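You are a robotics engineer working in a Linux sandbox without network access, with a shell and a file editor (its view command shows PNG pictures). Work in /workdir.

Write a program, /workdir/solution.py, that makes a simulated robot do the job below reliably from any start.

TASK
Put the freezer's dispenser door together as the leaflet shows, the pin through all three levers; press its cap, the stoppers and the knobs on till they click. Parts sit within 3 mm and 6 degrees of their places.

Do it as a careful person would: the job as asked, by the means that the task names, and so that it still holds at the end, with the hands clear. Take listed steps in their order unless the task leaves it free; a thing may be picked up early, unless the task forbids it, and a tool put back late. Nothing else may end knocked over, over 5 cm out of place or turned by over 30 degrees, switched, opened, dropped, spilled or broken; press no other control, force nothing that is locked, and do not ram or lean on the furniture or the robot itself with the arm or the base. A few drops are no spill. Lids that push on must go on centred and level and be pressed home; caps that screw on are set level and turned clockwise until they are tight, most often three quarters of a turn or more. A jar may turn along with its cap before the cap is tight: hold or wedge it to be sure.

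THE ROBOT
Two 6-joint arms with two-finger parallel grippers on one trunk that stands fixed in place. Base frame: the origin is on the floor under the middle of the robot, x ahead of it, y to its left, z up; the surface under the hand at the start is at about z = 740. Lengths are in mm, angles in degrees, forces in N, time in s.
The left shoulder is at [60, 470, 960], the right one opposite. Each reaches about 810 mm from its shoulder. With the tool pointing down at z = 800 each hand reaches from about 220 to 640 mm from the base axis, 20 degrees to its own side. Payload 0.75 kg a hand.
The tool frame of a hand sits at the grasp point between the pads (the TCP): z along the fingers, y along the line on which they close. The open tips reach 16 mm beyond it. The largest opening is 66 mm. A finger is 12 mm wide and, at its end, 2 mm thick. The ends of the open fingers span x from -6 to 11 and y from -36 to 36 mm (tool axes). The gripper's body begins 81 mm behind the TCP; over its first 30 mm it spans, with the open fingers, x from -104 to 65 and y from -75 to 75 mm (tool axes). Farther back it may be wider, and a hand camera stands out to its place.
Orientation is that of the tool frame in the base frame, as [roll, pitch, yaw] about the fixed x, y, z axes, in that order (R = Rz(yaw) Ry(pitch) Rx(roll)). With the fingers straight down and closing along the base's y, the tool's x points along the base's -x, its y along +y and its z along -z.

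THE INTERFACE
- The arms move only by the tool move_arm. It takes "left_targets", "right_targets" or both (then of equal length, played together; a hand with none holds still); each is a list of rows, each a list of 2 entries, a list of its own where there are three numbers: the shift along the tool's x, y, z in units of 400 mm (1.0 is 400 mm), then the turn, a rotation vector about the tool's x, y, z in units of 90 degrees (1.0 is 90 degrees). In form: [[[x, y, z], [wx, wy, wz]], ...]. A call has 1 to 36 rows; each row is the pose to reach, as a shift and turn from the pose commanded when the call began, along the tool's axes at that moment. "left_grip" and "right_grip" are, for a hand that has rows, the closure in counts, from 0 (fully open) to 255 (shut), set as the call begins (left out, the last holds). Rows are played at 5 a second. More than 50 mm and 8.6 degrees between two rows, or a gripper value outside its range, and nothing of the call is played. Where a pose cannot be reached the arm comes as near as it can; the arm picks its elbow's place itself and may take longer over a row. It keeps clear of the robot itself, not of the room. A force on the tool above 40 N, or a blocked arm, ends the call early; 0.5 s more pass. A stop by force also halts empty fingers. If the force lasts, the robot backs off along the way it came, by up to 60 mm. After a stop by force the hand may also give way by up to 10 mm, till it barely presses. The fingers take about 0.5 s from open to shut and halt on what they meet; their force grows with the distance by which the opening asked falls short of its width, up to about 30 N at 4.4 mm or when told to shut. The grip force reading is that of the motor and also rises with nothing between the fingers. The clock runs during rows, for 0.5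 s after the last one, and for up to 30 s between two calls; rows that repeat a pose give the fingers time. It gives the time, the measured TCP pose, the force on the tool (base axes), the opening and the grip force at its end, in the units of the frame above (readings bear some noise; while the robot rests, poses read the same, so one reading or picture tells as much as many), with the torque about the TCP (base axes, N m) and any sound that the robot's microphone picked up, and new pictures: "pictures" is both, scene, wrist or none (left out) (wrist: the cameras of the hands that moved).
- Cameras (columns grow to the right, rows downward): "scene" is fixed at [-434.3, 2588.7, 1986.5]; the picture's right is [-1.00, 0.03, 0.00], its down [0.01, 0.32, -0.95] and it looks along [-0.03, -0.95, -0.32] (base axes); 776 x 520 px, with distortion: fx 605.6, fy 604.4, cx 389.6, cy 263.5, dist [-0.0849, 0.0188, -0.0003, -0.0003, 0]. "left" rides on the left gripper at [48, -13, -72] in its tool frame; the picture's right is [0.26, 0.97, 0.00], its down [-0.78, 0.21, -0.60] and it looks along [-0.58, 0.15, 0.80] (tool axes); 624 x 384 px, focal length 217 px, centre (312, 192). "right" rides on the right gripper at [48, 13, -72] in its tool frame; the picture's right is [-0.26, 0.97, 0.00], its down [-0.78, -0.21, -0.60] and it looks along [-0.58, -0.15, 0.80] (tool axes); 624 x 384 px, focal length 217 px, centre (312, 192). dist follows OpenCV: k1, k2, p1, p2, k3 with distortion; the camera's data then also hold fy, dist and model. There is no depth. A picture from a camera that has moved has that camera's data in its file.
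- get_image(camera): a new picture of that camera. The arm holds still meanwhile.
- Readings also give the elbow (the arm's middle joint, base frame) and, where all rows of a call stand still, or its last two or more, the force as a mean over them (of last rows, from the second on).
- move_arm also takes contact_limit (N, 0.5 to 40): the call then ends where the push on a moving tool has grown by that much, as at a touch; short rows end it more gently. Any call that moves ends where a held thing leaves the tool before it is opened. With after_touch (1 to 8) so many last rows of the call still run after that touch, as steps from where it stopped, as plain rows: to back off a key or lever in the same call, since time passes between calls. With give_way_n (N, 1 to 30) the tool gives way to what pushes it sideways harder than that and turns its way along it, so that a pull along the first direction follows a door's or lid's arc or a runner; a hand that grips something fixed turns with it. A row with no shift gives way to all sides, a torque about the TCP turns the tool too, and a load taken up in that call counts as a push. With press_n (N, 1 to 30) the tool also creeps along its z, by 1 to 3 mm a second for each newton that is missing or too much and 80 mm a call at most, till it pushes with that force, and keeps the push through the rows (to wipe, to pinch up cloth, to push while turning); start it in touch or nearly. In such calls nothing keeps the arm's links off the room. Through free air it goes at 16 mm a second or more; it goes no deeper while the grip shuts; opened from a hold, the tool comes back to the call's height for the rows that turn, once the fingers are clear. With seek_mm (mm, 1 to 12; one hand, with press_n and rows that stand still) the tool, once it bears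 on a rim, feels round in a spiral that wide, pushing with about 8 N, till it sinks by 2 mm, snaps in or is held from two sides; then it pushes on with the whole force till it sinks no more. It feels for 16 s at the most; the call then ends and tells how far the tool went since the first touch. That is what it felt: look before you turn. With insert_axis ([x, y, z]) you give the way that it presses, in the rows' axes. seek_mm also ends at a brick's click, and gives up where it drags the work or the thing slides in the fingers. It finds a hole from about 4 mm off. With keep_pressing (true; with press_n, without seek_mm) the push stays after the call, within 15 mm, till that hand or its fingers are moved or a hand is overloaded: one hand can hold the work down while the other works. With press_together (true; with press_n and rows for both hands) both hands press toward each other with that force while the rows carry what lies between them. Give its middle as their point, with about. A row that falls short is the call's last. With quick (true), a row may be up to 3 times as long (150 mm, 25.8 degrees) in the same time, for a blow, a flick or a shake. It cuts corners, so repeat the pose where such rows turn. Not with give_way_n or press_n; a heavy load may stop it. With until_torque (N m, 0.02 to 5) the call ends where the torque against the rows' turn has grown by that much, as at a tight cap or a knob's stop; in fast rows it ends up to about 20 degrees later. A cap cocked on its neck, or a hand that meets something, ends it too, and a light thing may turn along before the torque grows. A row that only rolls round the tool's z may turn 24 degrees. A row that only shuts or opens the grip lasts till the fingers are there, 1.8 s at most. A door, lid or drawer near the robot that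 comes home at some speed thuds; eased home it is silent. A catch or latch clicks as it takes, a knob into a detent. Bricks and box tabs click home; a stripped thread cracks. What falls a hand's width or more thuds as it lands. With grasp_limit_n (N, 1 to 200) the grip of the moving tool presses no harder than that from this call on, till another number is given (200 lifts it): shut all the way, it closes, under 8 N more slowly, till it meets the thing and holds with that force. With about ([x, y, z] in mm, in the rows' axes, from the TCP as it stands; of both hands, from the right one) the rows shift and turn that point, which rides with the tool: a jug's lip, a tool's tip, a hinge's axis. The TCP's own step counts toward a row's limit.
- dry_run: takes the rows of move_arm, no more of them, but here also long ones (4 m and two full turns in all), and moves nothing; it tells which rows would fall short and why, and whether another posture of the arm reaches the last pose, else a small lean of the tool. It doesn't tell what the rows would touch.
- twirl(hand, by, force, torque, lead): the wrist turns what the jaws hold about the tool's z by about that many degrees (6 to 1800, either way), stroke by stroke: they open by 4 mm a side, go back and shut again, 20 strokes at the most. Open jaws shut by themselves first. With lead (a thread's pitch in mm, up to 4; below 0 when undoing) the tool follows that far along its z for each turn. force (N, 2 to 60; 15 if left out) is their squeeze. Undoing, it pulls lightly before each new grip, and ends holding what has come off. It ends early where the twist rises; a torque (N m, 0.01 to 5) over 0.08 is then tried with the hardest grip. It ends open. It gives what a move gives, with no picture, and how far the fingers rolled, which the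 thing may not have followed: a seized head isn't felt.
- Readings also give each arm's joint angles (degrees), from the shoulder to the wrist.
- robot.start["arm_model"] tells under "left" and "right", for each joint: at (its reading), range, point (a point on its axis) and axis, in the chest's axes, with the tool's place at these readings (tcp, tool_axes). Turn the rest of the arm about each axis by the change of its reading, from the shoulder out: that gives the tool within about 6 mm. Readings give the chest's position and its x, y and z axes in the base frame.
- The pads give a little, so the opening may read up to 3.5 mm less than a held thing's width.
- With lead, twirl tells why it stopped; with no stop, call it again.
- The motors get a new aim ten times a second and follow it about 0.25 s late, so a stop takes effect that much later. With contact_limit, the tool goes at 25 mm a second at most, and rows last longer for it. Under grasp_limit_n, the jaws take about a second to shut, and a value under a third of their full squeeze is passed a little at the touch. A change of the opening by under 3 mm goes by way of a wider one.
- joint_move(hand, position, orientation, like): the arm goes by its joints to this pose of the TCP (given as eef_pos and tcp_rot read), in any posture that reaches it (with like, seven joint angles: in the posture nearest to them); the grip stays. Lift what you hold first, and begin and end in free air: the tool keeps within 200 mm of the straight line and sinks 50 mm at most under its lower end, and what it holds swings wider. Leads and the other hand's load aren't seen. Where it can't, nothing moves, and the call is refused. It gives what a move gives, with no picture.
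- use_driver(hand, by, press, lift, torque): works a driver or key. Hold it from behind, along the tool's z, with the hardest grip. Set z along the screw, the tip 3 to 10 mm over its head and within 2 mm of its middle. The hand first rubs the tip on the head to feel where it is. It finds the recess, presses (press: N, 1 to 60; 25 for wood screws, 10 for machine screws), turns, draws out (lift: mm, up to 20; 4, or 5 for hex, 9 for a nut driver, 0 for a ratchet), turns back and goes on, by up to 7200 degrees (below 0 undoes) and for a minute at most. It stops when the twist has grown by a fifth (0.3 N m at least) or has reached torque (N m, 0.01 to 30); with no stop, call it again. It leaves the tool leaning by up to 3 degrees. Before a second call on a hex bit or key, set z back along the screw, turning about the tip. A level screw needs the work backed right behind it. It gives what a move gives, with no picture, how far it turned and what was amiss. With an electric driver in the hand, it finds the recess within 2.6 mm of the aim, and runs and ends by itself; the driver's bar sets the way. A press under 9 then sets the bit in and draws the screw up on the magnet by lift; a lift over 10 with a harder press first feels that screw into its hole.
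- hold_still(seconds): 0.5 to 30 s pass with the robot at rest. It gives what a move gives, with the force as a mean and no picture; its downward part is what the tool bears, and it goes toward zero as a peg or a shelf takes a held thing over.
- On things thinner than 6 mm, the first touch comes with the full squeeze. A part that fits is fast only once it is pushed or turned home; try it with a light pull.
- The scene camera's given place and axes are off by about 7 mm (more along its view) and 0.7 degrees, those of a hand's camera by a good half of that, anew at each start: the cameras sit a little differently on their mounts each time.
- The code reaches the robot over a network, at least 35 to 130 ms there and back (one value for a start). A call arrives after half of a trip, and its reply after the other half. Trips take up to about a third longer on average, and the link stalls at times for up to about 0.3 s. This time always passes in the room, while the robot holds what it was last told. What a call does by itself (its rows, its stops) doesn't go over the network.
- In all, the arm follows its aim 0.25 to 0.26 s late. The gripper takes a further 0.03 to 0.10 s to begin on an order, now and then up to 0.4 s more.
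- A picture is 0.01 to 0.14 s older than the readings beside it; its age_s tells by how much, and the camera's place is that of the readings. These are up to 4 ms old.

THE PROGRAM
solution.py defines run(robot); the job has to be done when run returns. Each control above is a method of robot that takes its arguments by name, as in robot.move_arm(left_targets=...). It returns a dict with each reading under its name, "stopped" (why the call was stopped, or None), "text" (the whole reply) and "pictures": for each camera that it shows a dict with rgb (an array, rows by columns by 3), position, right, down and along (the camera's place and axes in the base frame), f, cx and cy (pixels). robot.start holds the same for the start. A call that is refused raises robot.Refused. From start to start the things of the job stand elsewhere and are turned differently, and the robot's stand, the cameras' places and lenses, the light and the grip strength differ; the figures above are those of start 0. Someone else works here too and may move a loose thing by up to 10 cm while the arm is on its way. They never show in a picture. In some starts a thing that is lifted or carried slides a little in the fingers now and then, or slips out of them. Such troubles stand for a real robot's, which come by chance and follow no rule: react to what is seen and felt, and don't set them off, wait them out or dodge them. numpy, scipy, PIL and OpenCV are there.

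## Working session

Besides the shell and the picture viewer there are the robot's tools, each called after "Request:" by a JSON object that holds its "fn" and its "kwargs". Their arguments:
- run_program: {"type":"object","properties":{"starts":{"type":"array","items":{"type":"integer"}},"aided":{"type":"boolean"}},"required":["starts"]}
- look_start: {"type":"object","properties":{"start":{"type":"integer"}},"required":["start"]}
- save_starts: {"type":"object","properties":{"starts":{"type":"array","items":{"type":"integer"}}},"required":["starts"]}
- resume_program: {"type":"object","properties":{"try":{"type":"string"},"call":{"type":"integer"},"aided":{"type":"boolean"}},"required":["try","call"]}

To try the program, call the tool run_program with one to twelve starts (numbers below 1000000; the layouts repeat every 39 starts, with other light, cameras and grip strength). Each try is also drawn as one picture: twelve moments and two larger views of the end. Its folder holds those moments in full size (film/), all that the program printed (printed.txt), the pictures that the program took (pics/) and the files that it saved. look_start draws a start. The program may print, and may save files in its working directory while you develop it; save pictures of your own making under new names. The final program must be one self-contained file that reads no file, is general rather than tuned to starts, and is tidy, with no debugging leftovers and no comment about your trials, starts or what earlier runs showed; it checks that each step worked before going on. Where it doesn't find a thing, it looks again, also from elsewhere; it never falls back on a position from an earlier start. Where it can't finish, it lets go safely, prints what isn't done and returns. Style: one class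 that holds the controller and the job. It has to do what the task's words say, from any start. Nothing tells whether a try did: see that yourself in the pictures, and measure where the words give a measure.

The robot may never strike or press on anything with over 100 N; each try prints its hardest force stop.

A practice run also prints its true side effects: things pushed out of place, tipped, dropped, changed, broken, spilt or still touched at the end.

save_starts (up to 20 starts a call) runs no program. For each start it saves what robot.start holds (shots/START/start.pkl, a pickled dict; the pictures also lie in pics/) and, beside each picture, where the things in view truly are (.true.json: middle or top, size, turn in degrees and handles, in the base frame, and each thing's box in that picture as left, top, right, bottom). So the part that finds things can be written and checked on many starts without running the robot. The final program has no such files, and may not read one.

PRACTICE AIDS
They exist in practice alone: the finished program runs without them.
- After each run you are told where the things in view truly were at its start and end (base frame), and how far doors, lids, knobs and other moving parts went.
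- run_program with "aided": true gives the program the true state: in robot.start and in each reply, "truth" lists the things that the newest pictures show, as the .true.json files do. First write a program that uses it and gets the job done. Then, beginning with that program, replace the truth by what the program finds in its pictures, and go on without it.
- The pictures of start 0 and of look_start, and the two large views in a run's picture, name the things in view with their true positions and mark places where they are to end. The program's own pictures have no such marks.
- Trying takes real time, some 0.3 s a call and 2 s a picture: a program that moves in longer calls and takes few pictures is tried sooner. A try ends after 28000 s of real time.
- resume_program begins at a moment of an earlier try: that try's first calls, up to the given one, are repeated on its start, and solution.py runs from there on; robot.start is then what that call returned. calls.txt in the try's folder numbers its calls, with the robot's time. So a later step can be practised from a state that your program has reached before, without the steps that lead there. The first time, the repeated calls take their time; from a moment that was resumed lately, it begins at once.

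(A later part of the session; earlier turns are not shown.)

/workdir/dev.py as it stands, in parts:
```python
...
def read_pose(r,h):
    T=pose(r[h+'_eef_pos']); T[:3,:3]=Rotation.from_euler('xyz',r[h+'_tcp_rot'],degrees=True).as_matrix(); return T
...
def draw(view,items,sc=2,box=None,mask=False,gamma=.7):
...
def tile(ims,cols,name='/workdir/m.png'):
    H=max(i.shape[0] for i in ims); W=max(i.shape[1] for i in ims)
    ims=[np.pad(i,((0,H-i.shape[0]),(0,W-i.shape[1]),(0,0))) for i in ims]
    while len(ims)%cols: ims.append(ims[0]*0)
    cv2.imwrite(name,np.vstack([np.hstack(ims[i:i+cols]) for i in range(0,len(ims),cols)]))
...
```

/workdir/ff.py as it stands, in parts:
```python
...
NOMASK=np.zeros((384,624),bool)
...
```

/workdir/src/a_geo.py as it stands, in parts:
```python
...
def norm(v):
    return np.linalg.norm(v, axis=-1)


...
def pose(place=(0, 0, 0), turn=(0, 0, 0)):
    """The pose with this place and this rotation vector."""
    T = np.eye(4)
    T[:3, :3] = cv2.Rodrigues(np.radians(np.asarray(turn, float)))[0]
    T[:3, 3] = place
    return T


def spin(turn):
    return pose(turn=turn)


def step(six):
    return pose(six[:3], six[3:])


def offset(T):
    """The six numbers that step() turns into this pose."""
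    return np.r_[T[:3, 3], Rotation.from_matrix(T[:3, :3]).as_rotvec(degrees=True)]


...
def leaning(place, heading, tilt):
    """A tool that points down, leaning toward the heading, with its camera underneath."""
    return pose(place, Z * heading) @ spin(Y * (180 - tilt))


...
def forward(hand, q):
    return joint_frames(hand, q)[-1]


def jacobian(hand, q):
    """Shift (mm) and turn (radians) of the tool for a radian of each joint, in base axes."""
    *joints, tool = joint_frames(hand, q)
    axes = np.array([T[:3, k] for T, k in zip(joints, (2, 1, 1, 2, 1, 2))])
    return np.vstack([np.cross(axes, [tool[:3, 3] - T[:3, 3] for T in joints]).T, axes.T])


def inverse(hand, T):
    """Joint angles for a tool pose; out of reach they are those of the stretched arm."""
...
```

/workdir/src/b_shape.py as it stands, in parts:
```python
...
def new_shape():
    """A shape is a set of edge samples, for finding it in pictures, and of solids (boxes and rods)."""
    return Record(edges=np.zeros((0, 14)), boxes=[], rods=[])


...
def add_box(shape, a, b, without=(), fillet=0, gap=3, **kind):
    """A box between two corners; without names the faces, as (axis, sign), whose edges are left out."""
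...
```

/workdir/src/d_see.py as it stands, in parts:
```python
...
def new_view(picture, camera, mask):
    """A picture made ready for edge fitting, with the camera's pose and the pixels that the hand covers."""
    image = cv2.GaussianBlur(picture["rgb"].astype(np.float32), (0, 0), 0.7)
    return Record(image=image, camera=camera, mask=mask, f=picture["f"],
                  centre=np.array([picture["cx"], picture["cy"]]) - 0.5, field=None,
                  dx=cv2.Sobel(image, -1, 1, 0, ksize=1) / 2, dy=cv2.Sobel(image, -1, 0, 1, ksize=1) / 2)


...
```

View /workdir/m.png

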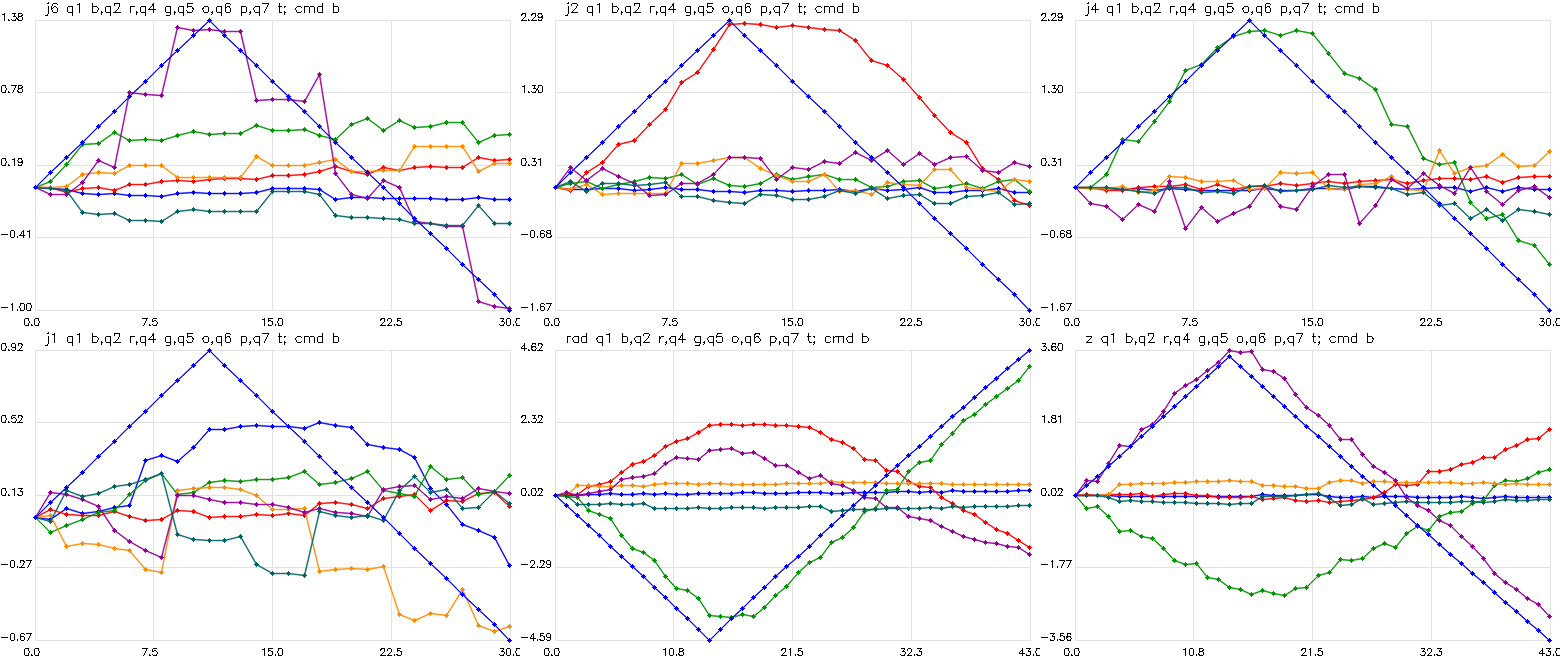

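```bash
cd /workdir && cat > t.py <<'E'
from df import *
out=pickle.load(open('cal2.pkl','rb')); L=pickle.load(open('runs/007_start0/log.pkl','rb'))
off={'left':np.array([ 0.06,0.11,-0.12,-0.03,0.34,1.96]),'right':np.array([-0.15,-0.04,-0.33,1.21,-0.4,4.87])}
ims=[]
def box(a,b):
    s=new_shape(); add_box(s,a,b,crease=True,gap=2); return s
for i in (140,142,144,146,148,150):
    r=L[i]; m=L[i-1]; T={h:forward(h,inverse(h,read_pose(m,h))+off[h]) for h in HANDS}
    v=new_view(r['pictures']['right'],T['right']@out[0,'right'][0],NOMASK); v.rgb=r['pictures']['right']['rgb']; ML=out[0,'left'][0]
    items=[(box((-15,-15,-28),(15,15,0)),T['left']@ML),(box((-25,-75,-115),(25,75,-75)),T['left']),(box((-104,-25,-125),(-60,25,-81)),T['left'])]
    im=draw(v,items,2,(110,130,510,384),gamma=.55); ims.append(im)
tile(ims,2)
E
python3 t.py
```

```text
(no output)
```

View /workdir/m.png

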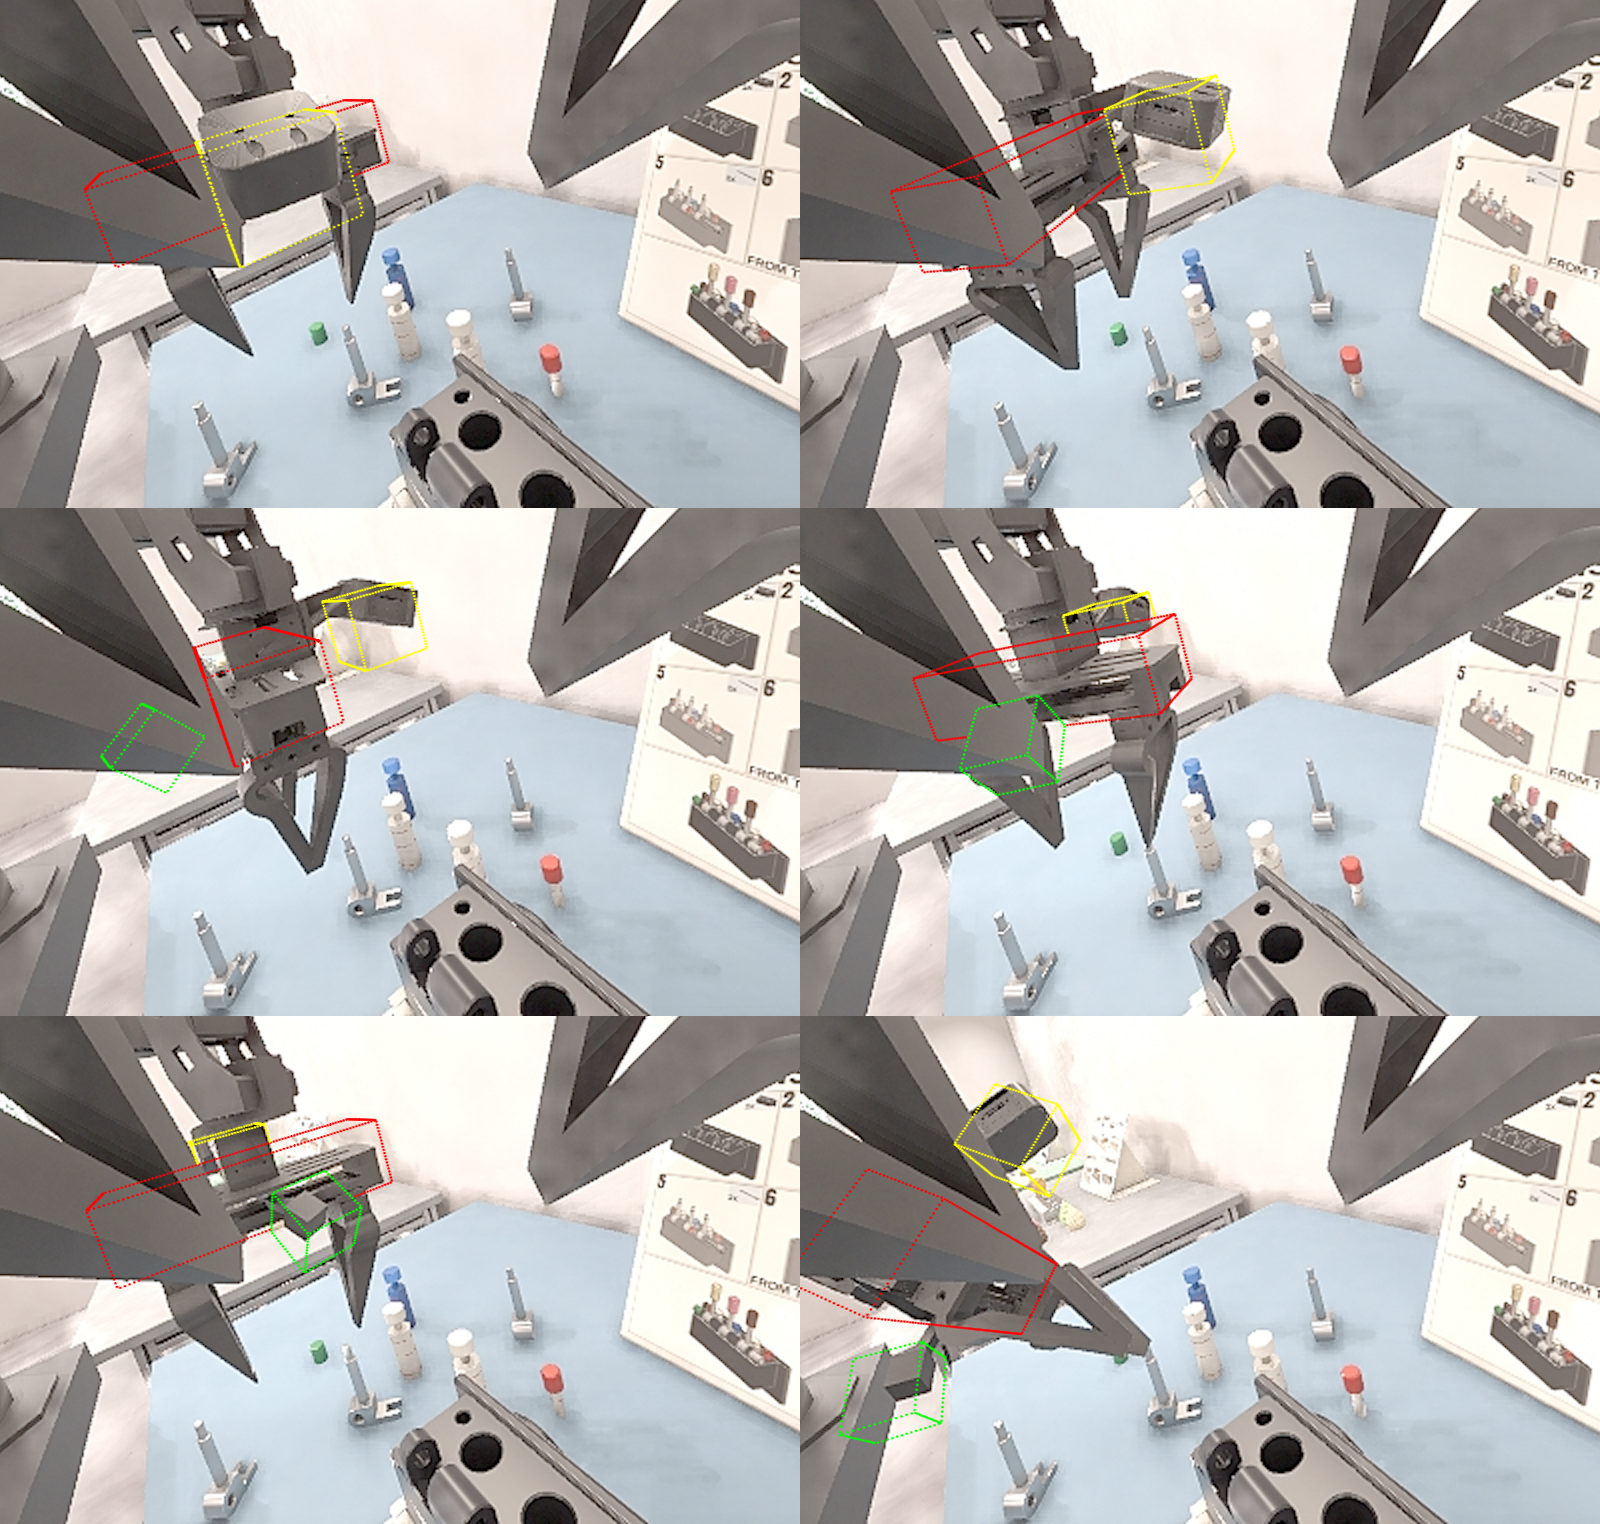

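```bash
cd /workdir
cat > solution.py <<'E'
import sys; sys.path.insert(0,'/workdir')
from dev import *
class M:
    def __init__(s,robot):
        s.r=robot; s.now=robot.start; s.cmd={h:read_pose(s.now,h) for h in HANDS}; s.log=[]
        s.mid={h:np.array([0,1.2,.7,0,0,0.]) for h in HANDS}; s.half={h:np.array([.3,.72,.58,.25,.2,.25]) for h in HANDS}
    def q(s,h): return inverse(h,read_pose(s.now,h))
    def send(s,h,Q,tag,**k):
        rows=[]
        for q in Q:
            d=offset(inv(s.cmd[h])@forward(h,q)); rows.append([list(d[:3]/400),list(d[3:]/90)])
        s.now=s.r.move_arm(**{h+'_targets':rows},**k); s.cmd[h]=forward(h,Q[-1]); s.now.update(hand=h,qc=Q[-1],tag=tag); s.log.append(s.now)
        if s.now['stopped']: print(len(s.log),tag,s.now['stopped']); s.cmd[h]=read_pose(s.now,h)
    def go(s,h,T,tag,pace=25,learn=True,hold=1,**k):
        q0=s.q(h); T0=forward(h,q0); d=offset(inv(T0)@T); n=int(np.ceil(max(norm(d[:3])/pace,norm(d[3:])/6)))
        P=[q0]+[inverse(h,T0@step(d*(i+1)/n)) for i in range(n)]
        D=np.diff(P,axis=0); S=np.sign(D)*(np.abs(D)>.03/n)
        Q=[q0-s.mid[h]]+[p-s.mid[h]+g*s.half[h] for p,g in zip(P[1:],S)]
        s.send(h,Q+Q[-1:]*hold,tag,**k); e=s.q(h)-P[-1]; s.now.update(T=T,S=S[-1],q0=q0,qd=P[-1])
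        if learn:
            s.mid[h]+=e*np.abs(S[-1])*[.1,.5,.5,.15,.15,.15]; s.half[h]-=e*S[-1]*.2
        return offset(inv(T)@read_pose(s.now,h))
def run(robot):
    m=M(robot); rng=np.random.default_rng(1); h='left'
    m.go('right',leaning((330,-330,1010),0,0),'x')
    for base in (leaning((400,100,950),-45,30),leaning((450,0,950),-50,45),leaning((300,330,950),-10,10)):
        m.go(h,base,'x')
        for i in range(8):
            T=pose(rng.normal(size=3)*3)@base@spin(rng.normal(size=3)*.7); E=[m.go(h,T,'fine') for k in range(4)]
            print(np.array([norm(e[:3]) for e in E]).round(1),np.array([norm(e[3:]) for e in E]).round(1))
        for i in range(3):
            m.go(h,pose(Z*20)@base,'up'); E=[m.go(h,pose(Z*z)@base,'down') for z in (10,6,3,0,-3,-6)]
            print(np.array([norm((base[:3,:3]@e[:3])[:2]) for e in E]).round(1))
        print(m.mid[h],m.half[h])
    pickle.dump(m.log,open('log.pkl','wb'))
E
```

```text
(no output)
```

Request:
{"fn": "run_program", "kwargs": {"starts": [0], "aided": true}}

```text
start 0: the program ran to its end; ended at 212 s after 163 calls; force stops 0; side effects: none; picture: runs/009_start0/film.png
truly, at the start (base frame, mm): draw valve middle [541.0, 178.0, 784.0], turned 156.0 degrees; draw lever middle [661.0, 234.0, 785.0], turned -46.0 degrees; twist valve middle [565.0, 367.0, 784.0], turned -74.0 degrees; draw lever middle [461.0, 257.0, 785.0], turned -121.0 degrees; draw valve middle [522.0, 282.0, 784.0], turned 99.0 degrees; draw lever middle [313.0, 282.0, 785.0], turned -40.0 degrees; pivot pin middle [345.0, -226.0, 762.0], turned 0.0 degrees; lever knob middle [621.0, -230.0, 761.0], turned 145.0 degrees; lever knob middle [428.0, -201.0, 761.0], turned 148.0 degrees; lever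 knob middle [587.0, -360.0, 761.0], turned -145.0 degrees; prime stopper middle [594.0, 123.0, 764.0], turned 110.0 degrees; prime stopper middle [606.0, -309.0, 764.0], turned 151.0 degrees; pin cap middle [447.0, 406.0, 752.0], turned -20.0 degrees; dispenser door middle [469.0, 0.0, 809.0], turned -90.0 degrees
truly, at the end (base frame, mm): draw valve middle [541.0, 178.0, 784.0], turned 156.0 degrees; draw lever middle [661.0, 234.0, 785.0], turned -46.0 degrees; twist valve middle [565.0, 367.0, 784.0], turned -74.0 degrees; draw lever middle [461.0, 257.0, 785.0], turned -121.0 degrees; draw valve middle [522.0, 282.0, 784.0], turned 99.0 degrees; draw lever middle [313.0, 282.0, 785.0], turned -40.0 degrees; pivot pin middle [345.0, -226.0, 762.0], turned 0.0 degrees; lever knob middle [621.0, -230.0, 761.0], turned 145.0 degrees; lever knob middle [428.0, -201.0, 761.0], turned 148.0 degrees; lever knob middle [587.0, -360.0, 761.0], turned -145.0 degrees; prime stopper middle [594.0, 123.0, 764.0], turned 110.0 degrees; prime stopper middle [606.0, -309.0, 764.0], turned 151.0 degrees; pin cap middle [447.0, 406.0, 752.0], turned -20.0 degrees; dispenser door middle [469.0, 0.0, 809.0], turned -90.0 degrees
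[4.  1.3 1.1 6.4] [0.4 0.4 0.4 0.8]
[1.2 2.1 1.3 0.8] [0.2 0.2 0.3 0.2]
[4.1 2.9 1.8 0.6] [0.5 0.4 0.4 0.3]
[1.9 1.2 0.4 0.7] [0.5 0.1 0.2 0.2]
[0.6 1.1 1.3 1.3] [0.1 0.3 0.5 0.3]
[1.  0.7 0.9 1.1] [0.2 0.2 0.2 0.5]
[1.5 1.1 0.5 1.2] [0.2 0.2 0.2 0.3]
[1.1 0.6 0.9 1.1] [0.3 0.5 0.3 0.3]
[1.2 0.2 0.6 1.1 0.5 0.9]
[0.7 0.1 0.5 0.7 0.4 0.4]
[0.7 0.4 0.5 0.9 0.6 0.3]
[ 0.01  0.15  0.21 -0.25  0.11  0.11] [ 0.34  0.71  0.38 -0.02 -0.01  0.04]
[3.5 1.4 0.9 0.7] [0.5 0.4 0.3 0.1]
[1.6 1.  0.7 0.9] [0.2 0.2 0.1 0.3]
[1.5 0.8 0.5 1. ] [0.4 0.4 0.3 0.1]
[1.6 1.2 0.9 1.6] [0.5 0.1 0.2 0.3]
[0.9 1.7 1.1 0.3] [0.3 0.3 0.3 0.2]
[0.8 0.5 1.5 0.2] [0.2 0.2 0.4 0.2]
[1.5 1.3 0.9 0.7] [0.3 0.5 0.2 0.2]
[1.6 0.5 0.7 0.4] [0.3 0.1 0.2 0.2]
[0.7 0.4 0.4 0.6 0.6 0.2]
[0.6 0.4 0.3 0.2 0.4 0.5]
[0.3 0.8 0.7 1.1 0.4 1.1]
[ 0.02  0.5   0.01  0.21  0.23 -0.3 ] [ 0.31  0.77  0.31  0.16 -0.09  0.14]
[2.4 1.8 0.9 1.6] [0.9 0.4 0.4 0.1]
[2.3 0.8 1.6 0.4] [0.4 0.1 0.4 0.2]
[0.7 0.5 1.4 0.8] [0.2 0.2 0.3 0.2]
[1.3 0.7 1.  0.9] [0.2 0.3 0.3 0.3]
[1.6 0.5 0.6 0.7] [0.5 0.1 0.2 0.2]
[1.2 1.3 0.8 0.5] [0.4 0.5 0.4 0.4]
[1.  1.6 0.6 0.9] [0.2 0.4 0.3 0.2]
[1.  0.8 0.5 0.7] [0.3 0.2 0.1 0.2]
[0.5 1.2 0.6 0.2 0.8 0.3]
[0.4 0.5 0.2 0.7 1.  0. ]
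[0.9 0.2 0.3 0.4 0.1 0.8]
[-0.01 -0.06  0.24 -0.46 -0.21  0.18] [0.34 0.37 0.4  0.07 0.05 0.16]
```

```bash
cd /workdir && cat > t.py <<'E'
from dev import *
L=pickle.load(open('runs/009_start0/log.pkl','rb')); h='left'
for r in L[56:110]:
    q=inverse(h,read_pose(r,h)); e=offset(inv(r['T'])@read_pose(r,h))
    print(r['tag'][0],'want',r['qd']-r['q0'],'q-qc',q-r['qc'],'err',q-r['qd'],r['T'][:3,:3]@e[:3])
E
python3 t.py
```

```text
f want [ 0.2  -0.36 -0.13  0.61  0.31 -0.68] q-qc [-0.21  1.27  0.3  -0.12  0.41  0.06] err [ 0.11  0.34 -0.17  0.13  0.32 -0.11] [ 1.02  1.03 -3.16]
f want [-0.11 -0.34  0.17 -0.13 -0.32  0.11] q-qc [ 0.34  1.37 -0.42  0.17  0.34 -0.72] err [ 0.02  0.2  -0.14  0.26  0.04 -0.58] [ 0.82  0.03 -1.16]
f want [-0.02 -0.2   0.14 -0.26 -0.04  0.58] q-qc [ 0.01  1.29 -0.46  0.47  0.42 -0.48] err [-0.   -0.02 -0.09  0.47  0.1  -0.14] [0.62 0.33 0.64]
f want [ 0.    0.02  0.09 -0.47 -0.1   0.14] q-qc [ 0.05  0.48 -0.45  0.11  0.42 -0.24] err [ 0.04 -0.07 -0.01 -0.05  0.07  0.15] [0.22 0.33 0.64]
f want [-0.19  0.49 -0.36 -0.97 -1.52  0.82] q-qc [ 0.32 -0.37  0.61  0.28  0.38 -0.31] err [ 0.   -0.16  0.33  0.14  0.    0.03] [-0.74  1.22 -0.74]
f want [-0.    0.16 -0.33 -0.14 -0.   -0.03] q-qc [-0.02 -0.35  0.45 -0.15  0.33  0.09] err [-0.03 -0.03 -0.05 -0.34  0.05  0.17] [-0.54 -0.58  0.56]
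f want [ 0.03  0.03  0.05  0.34 -0.05 -0.17] q-qc [-0.04  0.4  -0.38 -0.14  0.52  0.05] err [-0.06 -0.06 -0.02  0.09  0.15 -0.12] [-0.54 -0.08  0.36]
f want [ 0.06  0.06  0.02 -0.09 -0.15  0.12] q-qc [-0.32 -0.25  0.01 -0.11  0.44  0.11] err [-0.02  0.09 -0.03 -0.18  0.02  0.44] [-0.34 -0.38 -0.74]
f want [-0.22 -0.26  0.97  2.48  0.27 -2.83] q-qc [ 0.36  1.31 -0.53 -0.17  0.06  0.44] err [ 0.04  0.04 -0.16  0.02 -0.12  0.34] [ 0.94 -0.52  1.05]
f want [-0.04 -0.04  0.16 -0.02  0.12 -0.34] q-qc [ 0.29  1.34 -0.63  0.25  0.61 -0.01] err [-0.04  0.04 -0.14  0.34  0.47 -0.23] [-0.26  0.48 -0.55]
f want [ 0.04 -0.04  0.14 -0.34 -0.47  0.23] q-qc [-0.36  1.29 -0.51  0.11  0.34 -0.06] err [-0.06 -0.04  0.07  0.1  -0.07  0.12] [-0.46 -0.22  0.05]
f want [ 0.06  0.04 -0.07 -0.1   0.07 -0.12] q-qc [-0.35 -0.3   0.58  0.29  0.23 -0.15] err [-0.03 -0.04  0.19  0.26 -0.08 -0.29] [-0.36  0.48 -0.75]
f want [ 0.6   0.23 -0.46 -3.65  0.84  3.92] q-qc [-0.39 -0.37  0.61  0.72 -0.19 -0.92] err [-0.06 -0.08  0.08  0.59 -0.46 -0.8 ] [ 0.69 -0.48  1.35]
f want [ 0.06  0.08 -0.08 -0.59  0.46  0.8 ] q-qc [-0.38 -0.29  0.33  0.68  0.26 -0.67] err [-0.03  0.05 -0.25  0.34  0.14 -0.27] [ 0.59 -0.48  0.95]
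f want [ 0.03 -0.05  0.25 -0.34 -0.14  0.27] q-qc [-0.27  1.32 -0.48 -0.12  0.47  0.15] err [ 0.08  0.03  0.05 -0.58  0.06  0.65] [-0.21  0.32 -0.85]
f want [-0.08 -0.03 -0.05  0.58 -0.06 -0.65] q-qc [ 0.31  1.31  0.17  0.24  0.63 -0.17] err [-0.02  0.01 -0.26  0.46  0.19 -0.23] [ 0.79 -0.18  1.35]
f want [-0.09 -1.08  1.45 -1.41 -1.41  0.2 ] q-qc [ 0.22  1.22 -0.34  1.12  0.4  -0.95] err [-0.1  -0.09  0.23  0.89 -0.1  -0.7 ] [-0.37  0.64 -0.46]
f want [ 0.1   0.09 -0.23 -0.89  0.1   0.7 ] q-qc [-0.14 -0.26  0.39 -0.41  0.24  0.4 ] err [ 0.18  0.06  0.08 -0.95  0.08  0.91] [ 0.13  0.84 -1.46]
f want [-0.18 -0.06 -0.08  0.95 -0.08 -0.91] q-qc [ 0.28  1.22  0.39  0.1   0.21 -0.26] err [ 0.   -0.04  0.02  0.16 -0.25 -0.22] [ 0.53 -0.26  0.94]
f want [-0.    0.04 -0.02 -0.16  0.25  0.22] q-qc [ 0.01 -0.31 -0.04  0.1   0.38 -0.17] err [ 0.   -0.02 -0.04 -0.1   0.18  0.01] [-0.27  0.14  0.04]
f want [-0.3   0.42 -0.49  1.94 -0.95 -1.71] q-qc [ 0.29 -0.31  0.38 -0.14  0.6  -0.04] err [ 0.02 -0.01 -0.   -0.14  0.24  0.08] [-0.37  0.44 -0.53]
f want [-0.02  0.01  0.    0.14 -0.24 -0.08] q-qc [ 0.03  0.46 -0.01  0.04  0.59 -0.01] err [ 0.02  0.   -0.01  0.08  0.14  0.08] [ 0.03  0.44 -0.33]
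f want [-0.02 -0.    0.01 -0.08 -0.14 -0.08] q-qc [-0.01  0.49 -0.06  0.13  0.16 -0.09] err [-0.01  0.03 -0.06 -0.04 -0.34 -0.03] [ 0.53 -0.96  0.97]
f want [ 0.01 -0.03  0.06  0.04  0.34  0.03] q-qc [ 0.02  1.25 -0.44 -0.2   0.33 -0.08] err [ 0.01  0.02 -0.06 -0.19  0.07  0.04] [-0.07 -0.16  0.07]
f want [ 0.48  0.55 -0.76 -0.41  1.64  2.01] q-qc [-0.37 -0.36  0.75  0.42 -0.16 -0.74] err [-0.1  -0.05  0.39  0.25 -0.45 -0.56] [-0.95 -0.04 -1.18]
f want [ 0.1   0.05 -0.39 -0.25  0.45  0.56] q-qc [-0.22 -0.31  0.45 -0.8   0.18  0.38] err [ 0.08  0.03 -0.18 -1.05  0.04  0.76] [-0.05 -0.94  0.92]
f want [-0.08 -0.03  0.18  1.05 -0.04 -0.76] q-qc [ 0.33  0.47 -0.45  0.25  0.56 -0.28] err [ 0.04  0.01 -0.09  0.29  0.16 -0.2 ] [0.65 0.56 0.12]
f want [-0.04 -0.01  0.09 -0.29 -0.16  0.2 ] q-qc [ 0.32  0.48 -0.51  0.19  0.6  -0.34] err [ 0.02  0.02 -0.09  0.32  0.15 -0.24] [0.55 0.46 0.02]
f want [-0.2   0.16 -0.77  0.37  0.96 -2.4 ] q-qc [ 0.44 -0.31  0.63 -0.22 -0.02  0.49] err [ 0.14  0.01  0.18 -0.27 -0.15  0.63] [ 0.57  1.03 -1.12]
f want [-0.14 -0.01 -0.18  0.27  0.15 -0.63] q-qc [ 0.31  0.52  0.48  0.1   0.07 -0.14] err [-0.04  0.06 -0.1   0.14 -0.01 -0.22] [ 0.17 -0.47  0.18]
f want [ 0.04 -0.06  0.1  -0.14  0.01  0.22] q-qc [-0.33  1.26 -0.59 -0.13  0.54  0.01] err [-0.04  0.03 -0.13 -0.12  0.25  0.22] [-0.53 -0.37  0.08]
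f want [ 0.04 -0.03  0.13  0.12 -0.25 -0.22] q-qc [-0.3   0.49 -0.66 -0.17  0.64  0.3 ] err [-0.    0.02 -0.11 -0.18  0.13  0.31] [-0.13 -0.27  0.28]
u want [-0.23 -1.77 -0.71  0.13  1.7   1.16] q-qc [ 0.24  1.25  0.27  0.55  0.54 -0.96] err [-0.1  -0.   -0.17  0.6   0.47 -0.82] [-0.4  0.3  0.1]
d want [ 0.1   0.64  1.13 -0.56 -2.07  0.78] q-qc [-0.25 -0.3  -0.58 -0.17  0.63 -0.1 ] err [ 0.04  0.    0.1  -0.1   0.1   0.33] [-0.2  0.7 -1. ]
d want [-0.04  0.27  0.26  0.11 -0.73 -0.35] q-qc [ 0.35 -0.32 -0.59  0.01  0.67  0.22] err [ 0.04 -0.01  0.02 -0.15  0.1   0.09] [ 0.   0.4 -0.2]
d want [-0.04  0.22  0.25  0.16 -0.57 -0.11] q-qc [ 0.35 -0.2  -0.64 -0.06  0.53 -0.02] err [ 0.03  0.11 -0.04 -0.17 -0.07 -0.18] [ 0.3 -0.2 -0.7]
d want [-0.03  0.1   0.3   0.18 -0.4   0.16] q-qc [ 0.36 -0.22 -0.59  0.21  0.52 -0.23] err [ 0.03  0.01  0.04  0.16 -0.05  0.08] [ 0.4  0.4 -0.3]
d want [-0.03  0.2   0.21 -0.15 -0.42 -0.1 ] q-qc [ 0.33 -0.25 -0.38  0.44  0.17 -0.41] err [-0.01 -0.02  0.22  0.54 -0.39 -0.5 ] [ 0.5  0.4 -0.4]
d want [ 0.01  0.24  0.03 -0.53 -0.07  0.49] q-qc [ 0.04 -0.26 -0.08 -0.24  0.51  0.28] err [ 0.02 -0.02 -0.07 -0.33  0.09  0.53] [-0.1 -0.2  0.5]
u want [-0.02 -1.74 -2.29  0.22  4.03 -0.42] q-qc [ 0.02  1.28  0.44 -0.18  0.22  0.06] err [-0.01  0.    0.02 -0.28 -0.02  0.17] [-0.4 -0.3 -0.1]
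d want [ 0.01  0.64  0.94  0.31 -1.58 -0.21] q-qc [ 0.03 -0.26 -0.48 -0.    0.29 -0.05] err [ 0.01 -0.   -0.04 -0.   -0.16  0.01] [ 0.4 -0.4  0.7]
d want [-0.01  0.27  0.41  0.02 -0.48 -0.03] q-qc [ 0.05 -0.2  -0.7  -0.36  0.67  0.2 ] err [ 0.02  0.06 -0.23 -0.35  0.27  0.27] [ 0.  -0.4  0.4]
d want [-0.02  0.15  0.49  0.37 -0.74 -0.28] q-qc [ 0.03 -0.27 -0.44  0.06  0.26 -0.03] err [ 0.01 -0.06  0.19  0.06 -0.23  0.02] [ 0.   0.3 -0.2]
d want [-0.01  0.27  0.07 -0.05 -0.24 -0.04] q-qc [ 0.03 -0.13 -0.5  -0.03  0.49 -0.02] err [ 0.01  0.12  0.   -0.02  0.08  0.02] [-0.1  0.2 -1.5]
d want [-0.01  0.09  0.25  0.03 -0.55 -0.03] q-qc [-0.   -0.24 -0.4   0.45  0.32 -0.33] err [-0.03 -0.07  0.09  0.45 -0.12 -0.29] [0.2 0.3 0.4]
d want [ 0.03  0.29  0.15 -0.44 -0.35  0.28] q-qc [-0.02 -0.23 -0.48  0.57  0.35 -0.64] err [-0.04 -0.   -0.04  0.59 -0.05 -0.57] [ 0.5 -0.   0.5]
u want [ 0.04 -1.75 -2.31 -0.7   4.16  0.69] q-qc [-0.29  1.28  0.34  0.47  0.34 -0.45] err [-0.   -0.01 -0.08  0.28  0.1  -0.18] [0.4 0.2 0.5]
d want [ 0.    0.65  1.05 -0.25 -1.7   0.14] q-qc [ 0.   -0.2  -0.48  0.35  0.24 -0.61] err [-0.02  0.03  0.01  0.07 -0.13 -0.29] [ 0.1 -0.3  0. ]
d want [ 0.02  0.24  0.36 -0.05 -0.5   0.27] q-qc [ 0.04 -0.26 -0.18 -0.16  0.07  0.29] err [ 0.02 -0.05  0.3  -0.47 -0.26  0.72] [-0.8  0.2 -1.1]
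d want [-0.02  0.25 -0.04  0.48 -0.21 -0.73] q-qc [ 0.01 -0.16  0.23  0.25  0.38 -0.36] err [-0.01  0.09 -0.22  0.25  0.14 -0.24] [ 0.6 -0.3  0.4]
d want [ 0.01  0.13  0.49 -0.24 -0.61  0.22] q-qc [ 0.04 -0.35 -0.05  0.76 -0.02 -0.6 ] err [ 0.01 -0.17  0.29  0.63 -0.31 -0.43] [0.5 1.  0.5]
d want [-0.01  0.39 -0.03 -0.62 -0.16  0.42] q-qc [-0.03 -0.35  0.38  0.89  0.04 -0.91] err [-0.05 -0.04 -0.01  0.53 -0.14 -0.6 ] [ 0.4 -0.2  0.9]
d want [ 0.05  0.26  0.26 -0.52 -0.33  0.58] q-qc [-0.29 -0.24 -0.37  0.05  0.16 -0.28] err [ 0.    0.09 -0.23 -0.49  0.03  0.24] [ 0.1 -1.1  0.6]
x want [ 17.35 -44.6   45.67   4.35  34.89 -24.47] q-qc [-0.17  0.18 -0.17 -0.52 -0.38  0.33] err [ 0.13 -1.09  0.13 -0.89 -0.7   0.77] [ 0.3 -2.7  4.8]
```

```bash
cd /workdir && python3 - <<'E'
s=open('solution.py').read()
s=s[:s.index('def run')]+'''def run(robot):
    m=M(robot); rng=np.random.default_rng(1); h='right'
    door=[t for t in robot.start['truth'] if t['name']=='dispenser door'][0]['centre']
    m.go('left',leaning((330,330,1010),0,0),'x')
    for tilt in (35,):
        base=leaning((door[0]-20,door[1]-84,880),60,tilt)
        m.go(h,pose(Z*80)@base,'x',right_grip=255); m.go(h,pose(Z*20)@base,'x',pictures='wrist'); m.go(h,pose(Z*10)@base,'x',pictures='wrist'); m.go(h,base,'free',pictures='wrist')
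        T=m.cmd[h].copy()
        for z in range(4,60,4):
            m.send(h,[inverse(h,pose(-Z*z)@T)]*4,'down',**({'pictures':'wrist'} if z%12==0 else {})); print(z,m.now[h+'_eef_pos'],m.now[h+'_ft_force'],m.now[h+'_ft_torque'],(m.q(h)-m.now['qc']).round(1))
            if m.now['stopped'] or m.now[h+'_ft_force'][2]>24: break
        q=m.now['qc']
        for i in range(24):
            m.send(h,[q+rng.uniform(-1,1,6)*[1,1,1,3,3,3]]*4,'wig',**({'pictures':'wrist'} if i%4==0 else {}))
            if m.now['stopped']: break
        m.go(h,pose(Z*30)@base,'x',pictures='wrist',learn=False)
    print(m.log[12]['text'][:900])
    pickle.dump(m.log,open('log.pkl','wb'))
'''
open('solution.py','w').write(s)
E
```

```text
(no output)
```

Request:
{"fn": "run_program", "kwargs": {"starts": [0], "aided": true}}

```text
start 0: the program ran to its end; ended at 30 s after 19 calls; force stops 1, the hardest at 40 N; side effects: none; picture: runs/010_start0/film.png
truly, at the start (base frame, mm): draw valve middle [541.0, 178.0, 784.0], turned 156.0 degrees; draw lever middle [661.0, 234.0, 785.0], turned -46.0 degrees; twist valve middle [565.0, 367.0, 784.0], turned -74.0 degrees; draw lever middle [461.0, 257.0, 785.0], turned -121.0 degrees; draw valve middle [522.0, 282.0, 784.0], turned 99.0 degrees; draw lever middle [313.0, 282.0, 785.0], turned -40.0 degrees; pivot pin middle [345.0, -226.0, 762.0], turned 0.0 degrees; lever knob middle [621.0, -230.0, 761.0], turned 145.0 degrees; lever knob middle [428.0, -201.0, 761.0], turned 148.0 degrees; lever knob middle [587.0, -360.0, 761.0], turned -145.0 degrees; prime stopper middle [594.0, 123.0, 764.0], turned 110.0 degrees; prime stopper middle [606.0, -309.0, 764.0], turned 151.0 degrees; pin cap middle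 [447.0, 406.0, 752.0], turned -20.0 degrees; dispenser door middle [469.0, 0.0, 809.0], turned -90.0 degrees
truly, at the end (base frame, mm): draw valve middle [541.0, 178.0, 784.0], turned 156.0 degrees; draw lever middle [661.0, 234.0, 785.0], turned -46.0 degrees; twist valve middle [565.0, 367.0, 784.0], turned -74.0 degrees; draw lever middle [461.0, 257.0, 785.0], turned -121.0 degrees; draw valve middle [522.0, 282.0, 784.0], turned 99.0 degrees; draw lever middle [313.0, 282.0, 785.0], turned -40.0 degrees; pivot pin middle [345.0, -226.0, 762.0], turned 0.0 degrees; lever knob middle [621.0, -230.0, 761.0], turned 145.0 degrees; lever knob middle [428.0, -201.0, 761.0], turned 148.0 degrees; prime stopper middle [594.0, 123.0, 764.0], turned 110.0 degrees; pin cap middle [447.0, 406.0, 752.0], turned -20.0 degrees; dispenser door middle [469.0, 0.0, 809.0], turned -90.0 degrees; leaflet middle [790.0, -77.0, 873.0], turned -96.0 degrees
4 [449.0, -83.4, 876.3] [1.6, -0.5, 2.4] [-0.06, 0.11, 0.0] [-0.3 -0.5 -0.5  0.6  0.4 -0.3]
8 [448.9, -83.6, 871.9] [0.3, 0.0, 1.2] [-0.05, 0.07, 0.03] [-0.4 -0.4 -0.5  0.7  0.6 -0.5]
12 [449.5, -83.4, 867.5] [1.5, 0.6, 0.9] [-0.02, 0.07, 0.04] [-0.4 -0.3 -0.6  0.5  0.5 -0.5]
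16 [449.8, -83.0, 863.6] [0.3, 0.5, 1.7] [-0.04, 0.12, 0.01] [-0.3 -0.3 -0.7  0.4  0.6  0. ]
20 [449.5, -82.5, 860.9] [0.2, -0.9, 4.6] [-0.09, 0.07, 0.04] [-0.2 -0.5 -0.6  0.2  0.3  0.3]
24 [450.3, -81.9, 860.8] [-1.0, -1.1, 7.8] [-0.12, 0.12, 0.03] [-0.3 -0.8 -0.7  0.2  0.6  0.2]
28 [450.8, -81.4, 860.8] [-3.1, -3.9, 10.9] [-0.1, 0.15, 0.01] [-0.3 -1.3 -0.7  0.3  0.6  0.2]
32 [451.4, -80.6, 860.7] [-4.8, -5.5, 14.4] [-0.11, 0.16, 0.02] [-0.3 -1.6 -0.8  0.5  0.6  0.1]
36 [451.8, -80.2, 860.7] [-7.4, -8.7, 19.3] [-0.14, 0.27, 0.06] [-0.3 -2.1 -0.8  0.3  0.8  0.2]
40 [452.9, -79.2, 860.7] [-9.0, -10.8, 21.3] [-0.09, 0.27, 0.06] [-0.3 -2.4 -0.9  0.4  0.9  0.3]
44 [453.7, -78.7, 860.6] [-10.4, -11.7, 23.4] [-0.17, 0.3, 0.06] [-0.3 -2.8 -0.9  0.4  0.9  0.4]
48 [454.4, -78.2, 860.6] [-12.7, -14.4, 26.5] [-0.14, 0.28, 0.09] [-0.3 -3.2 -1.   0.1  1.   0.7]
18 wig stopped in row 3 (right hand): the force on the tool passed its limit at 40 N (the readings are from after the stop); the commanded pose is now the measured one
time: 21.8
left_eef_pos: [328.9, 329.5, 1018.9]
left_tcp_rot: [-178.3, 1.8, 180.0]
left_ft_force: [1.7, -1.6, 0.0]
left_mean force: [1.59, -1.39, 0.45]
left_ft_torque: [0.02, 0.01, 0.06]
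left_grip_width: 66.1
left_finger_force: 0.1
left_joint angles: [27.1, -11.4, 0.0, 110.5, 0.8, 78.6, 26.8]
left_elbow: [58.9, 471.8, 1264.0]
right_eef_pos: [451.4, -80.6, 860.7]
right_tcp_rot: [180.0, 36.1, -120.1]
right_ft_force: [-4.8, -5.5, 14.4]
right_mean force: [-5.09, -5.91, 13.96]
right_ft_torque: [-0.11, 0.16, 0.02]
right_grip_width: 0.0
right_finger_force: 23.1
right_joint angles: [40.9, 28.4, 0.0, 97.0, 29.4, 22.8, -43.0]
right_elbow: [208.1, -341.7, 1195.8]
right joints allow a turn about the tool's z of: [220.0, -130.0]
chest position: [-0.3, -0.2, 959.9]
chest axes: [[1.0, 0.0, 0.0003], [0.0, 1.0, 0.0001], [-0.0003, -0.0001, 1.0]]
```

```bash
cd /workdir && python3 - <<'E'
s=open('solution.py').read()
s=s[:s.index('def run')]+'''def run(robot):
    m=M(robot); rng=np.random.default_rng(1); h='right'
    door=[t for t in robot.start['truth'] if t['name']=='dispenser door'][0]['centre']
    m.go('left',leaning((330,330,1010),0,0),'x')
    K=np.array([150,300,250,80,60,15.])
    for tilt,az in ((35,60),(10,20)):
        base=leaning((door[0]-8,door[1]-30,875),az,tilt)
        m.go(h,pose(Z*80)@base,'x',right_grip=255); m.go(h,pose(Z*20)@base,'x'); m.go(h,pose(Z*10)@base,'free',pictures='wrist'); m.go(h,base,'free',pictures='wrist')
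        T=m.cmd[h].copy()
        for z in range(3,40,3):
            m.send(h,[inverse(h,pose(-Z*z)@T)]*3,'down')
            if m.now['stopped'] or m.now[h+'_ft_force'][2]>4: break
        q=m.q(h)-m.mid[h]; J=jacobian(h,q)[:3]/1000
        for F in [(0,0,-8),(0,0,-16),(0,0,-24),(0,0,-16),(5,0,-16),(0,0,-16),(-5,0,-16),(0,5,-16),(0,-5,-16),(8,8,-24),(-8,-8,-24),(8,-8,-24),(-8,8,-24),(0,0,-8),(0,0,-3)]:
            m.send(h,[q+np.degrees(J.T@F/K)]*5,'wig',pictures='wrist' if F[2]<-20 or F[2]>-9 else 'none'); print(F,m.now[h+'_eef_pos'],m.now[h+'_mean force'],m.now[h+'_ft_torque'],(m.q(h)-m.now['qc']).round(1))
            if m.now['stopped']: break
        m.go(h,pose(Z*10)@base,'free',pictures='wrist',learn=False)
    pickle.dump(m.log,open('log.pkl','wb'))
'''
open('solution.py','w').write(s)
E
```

```text
(no output)
```

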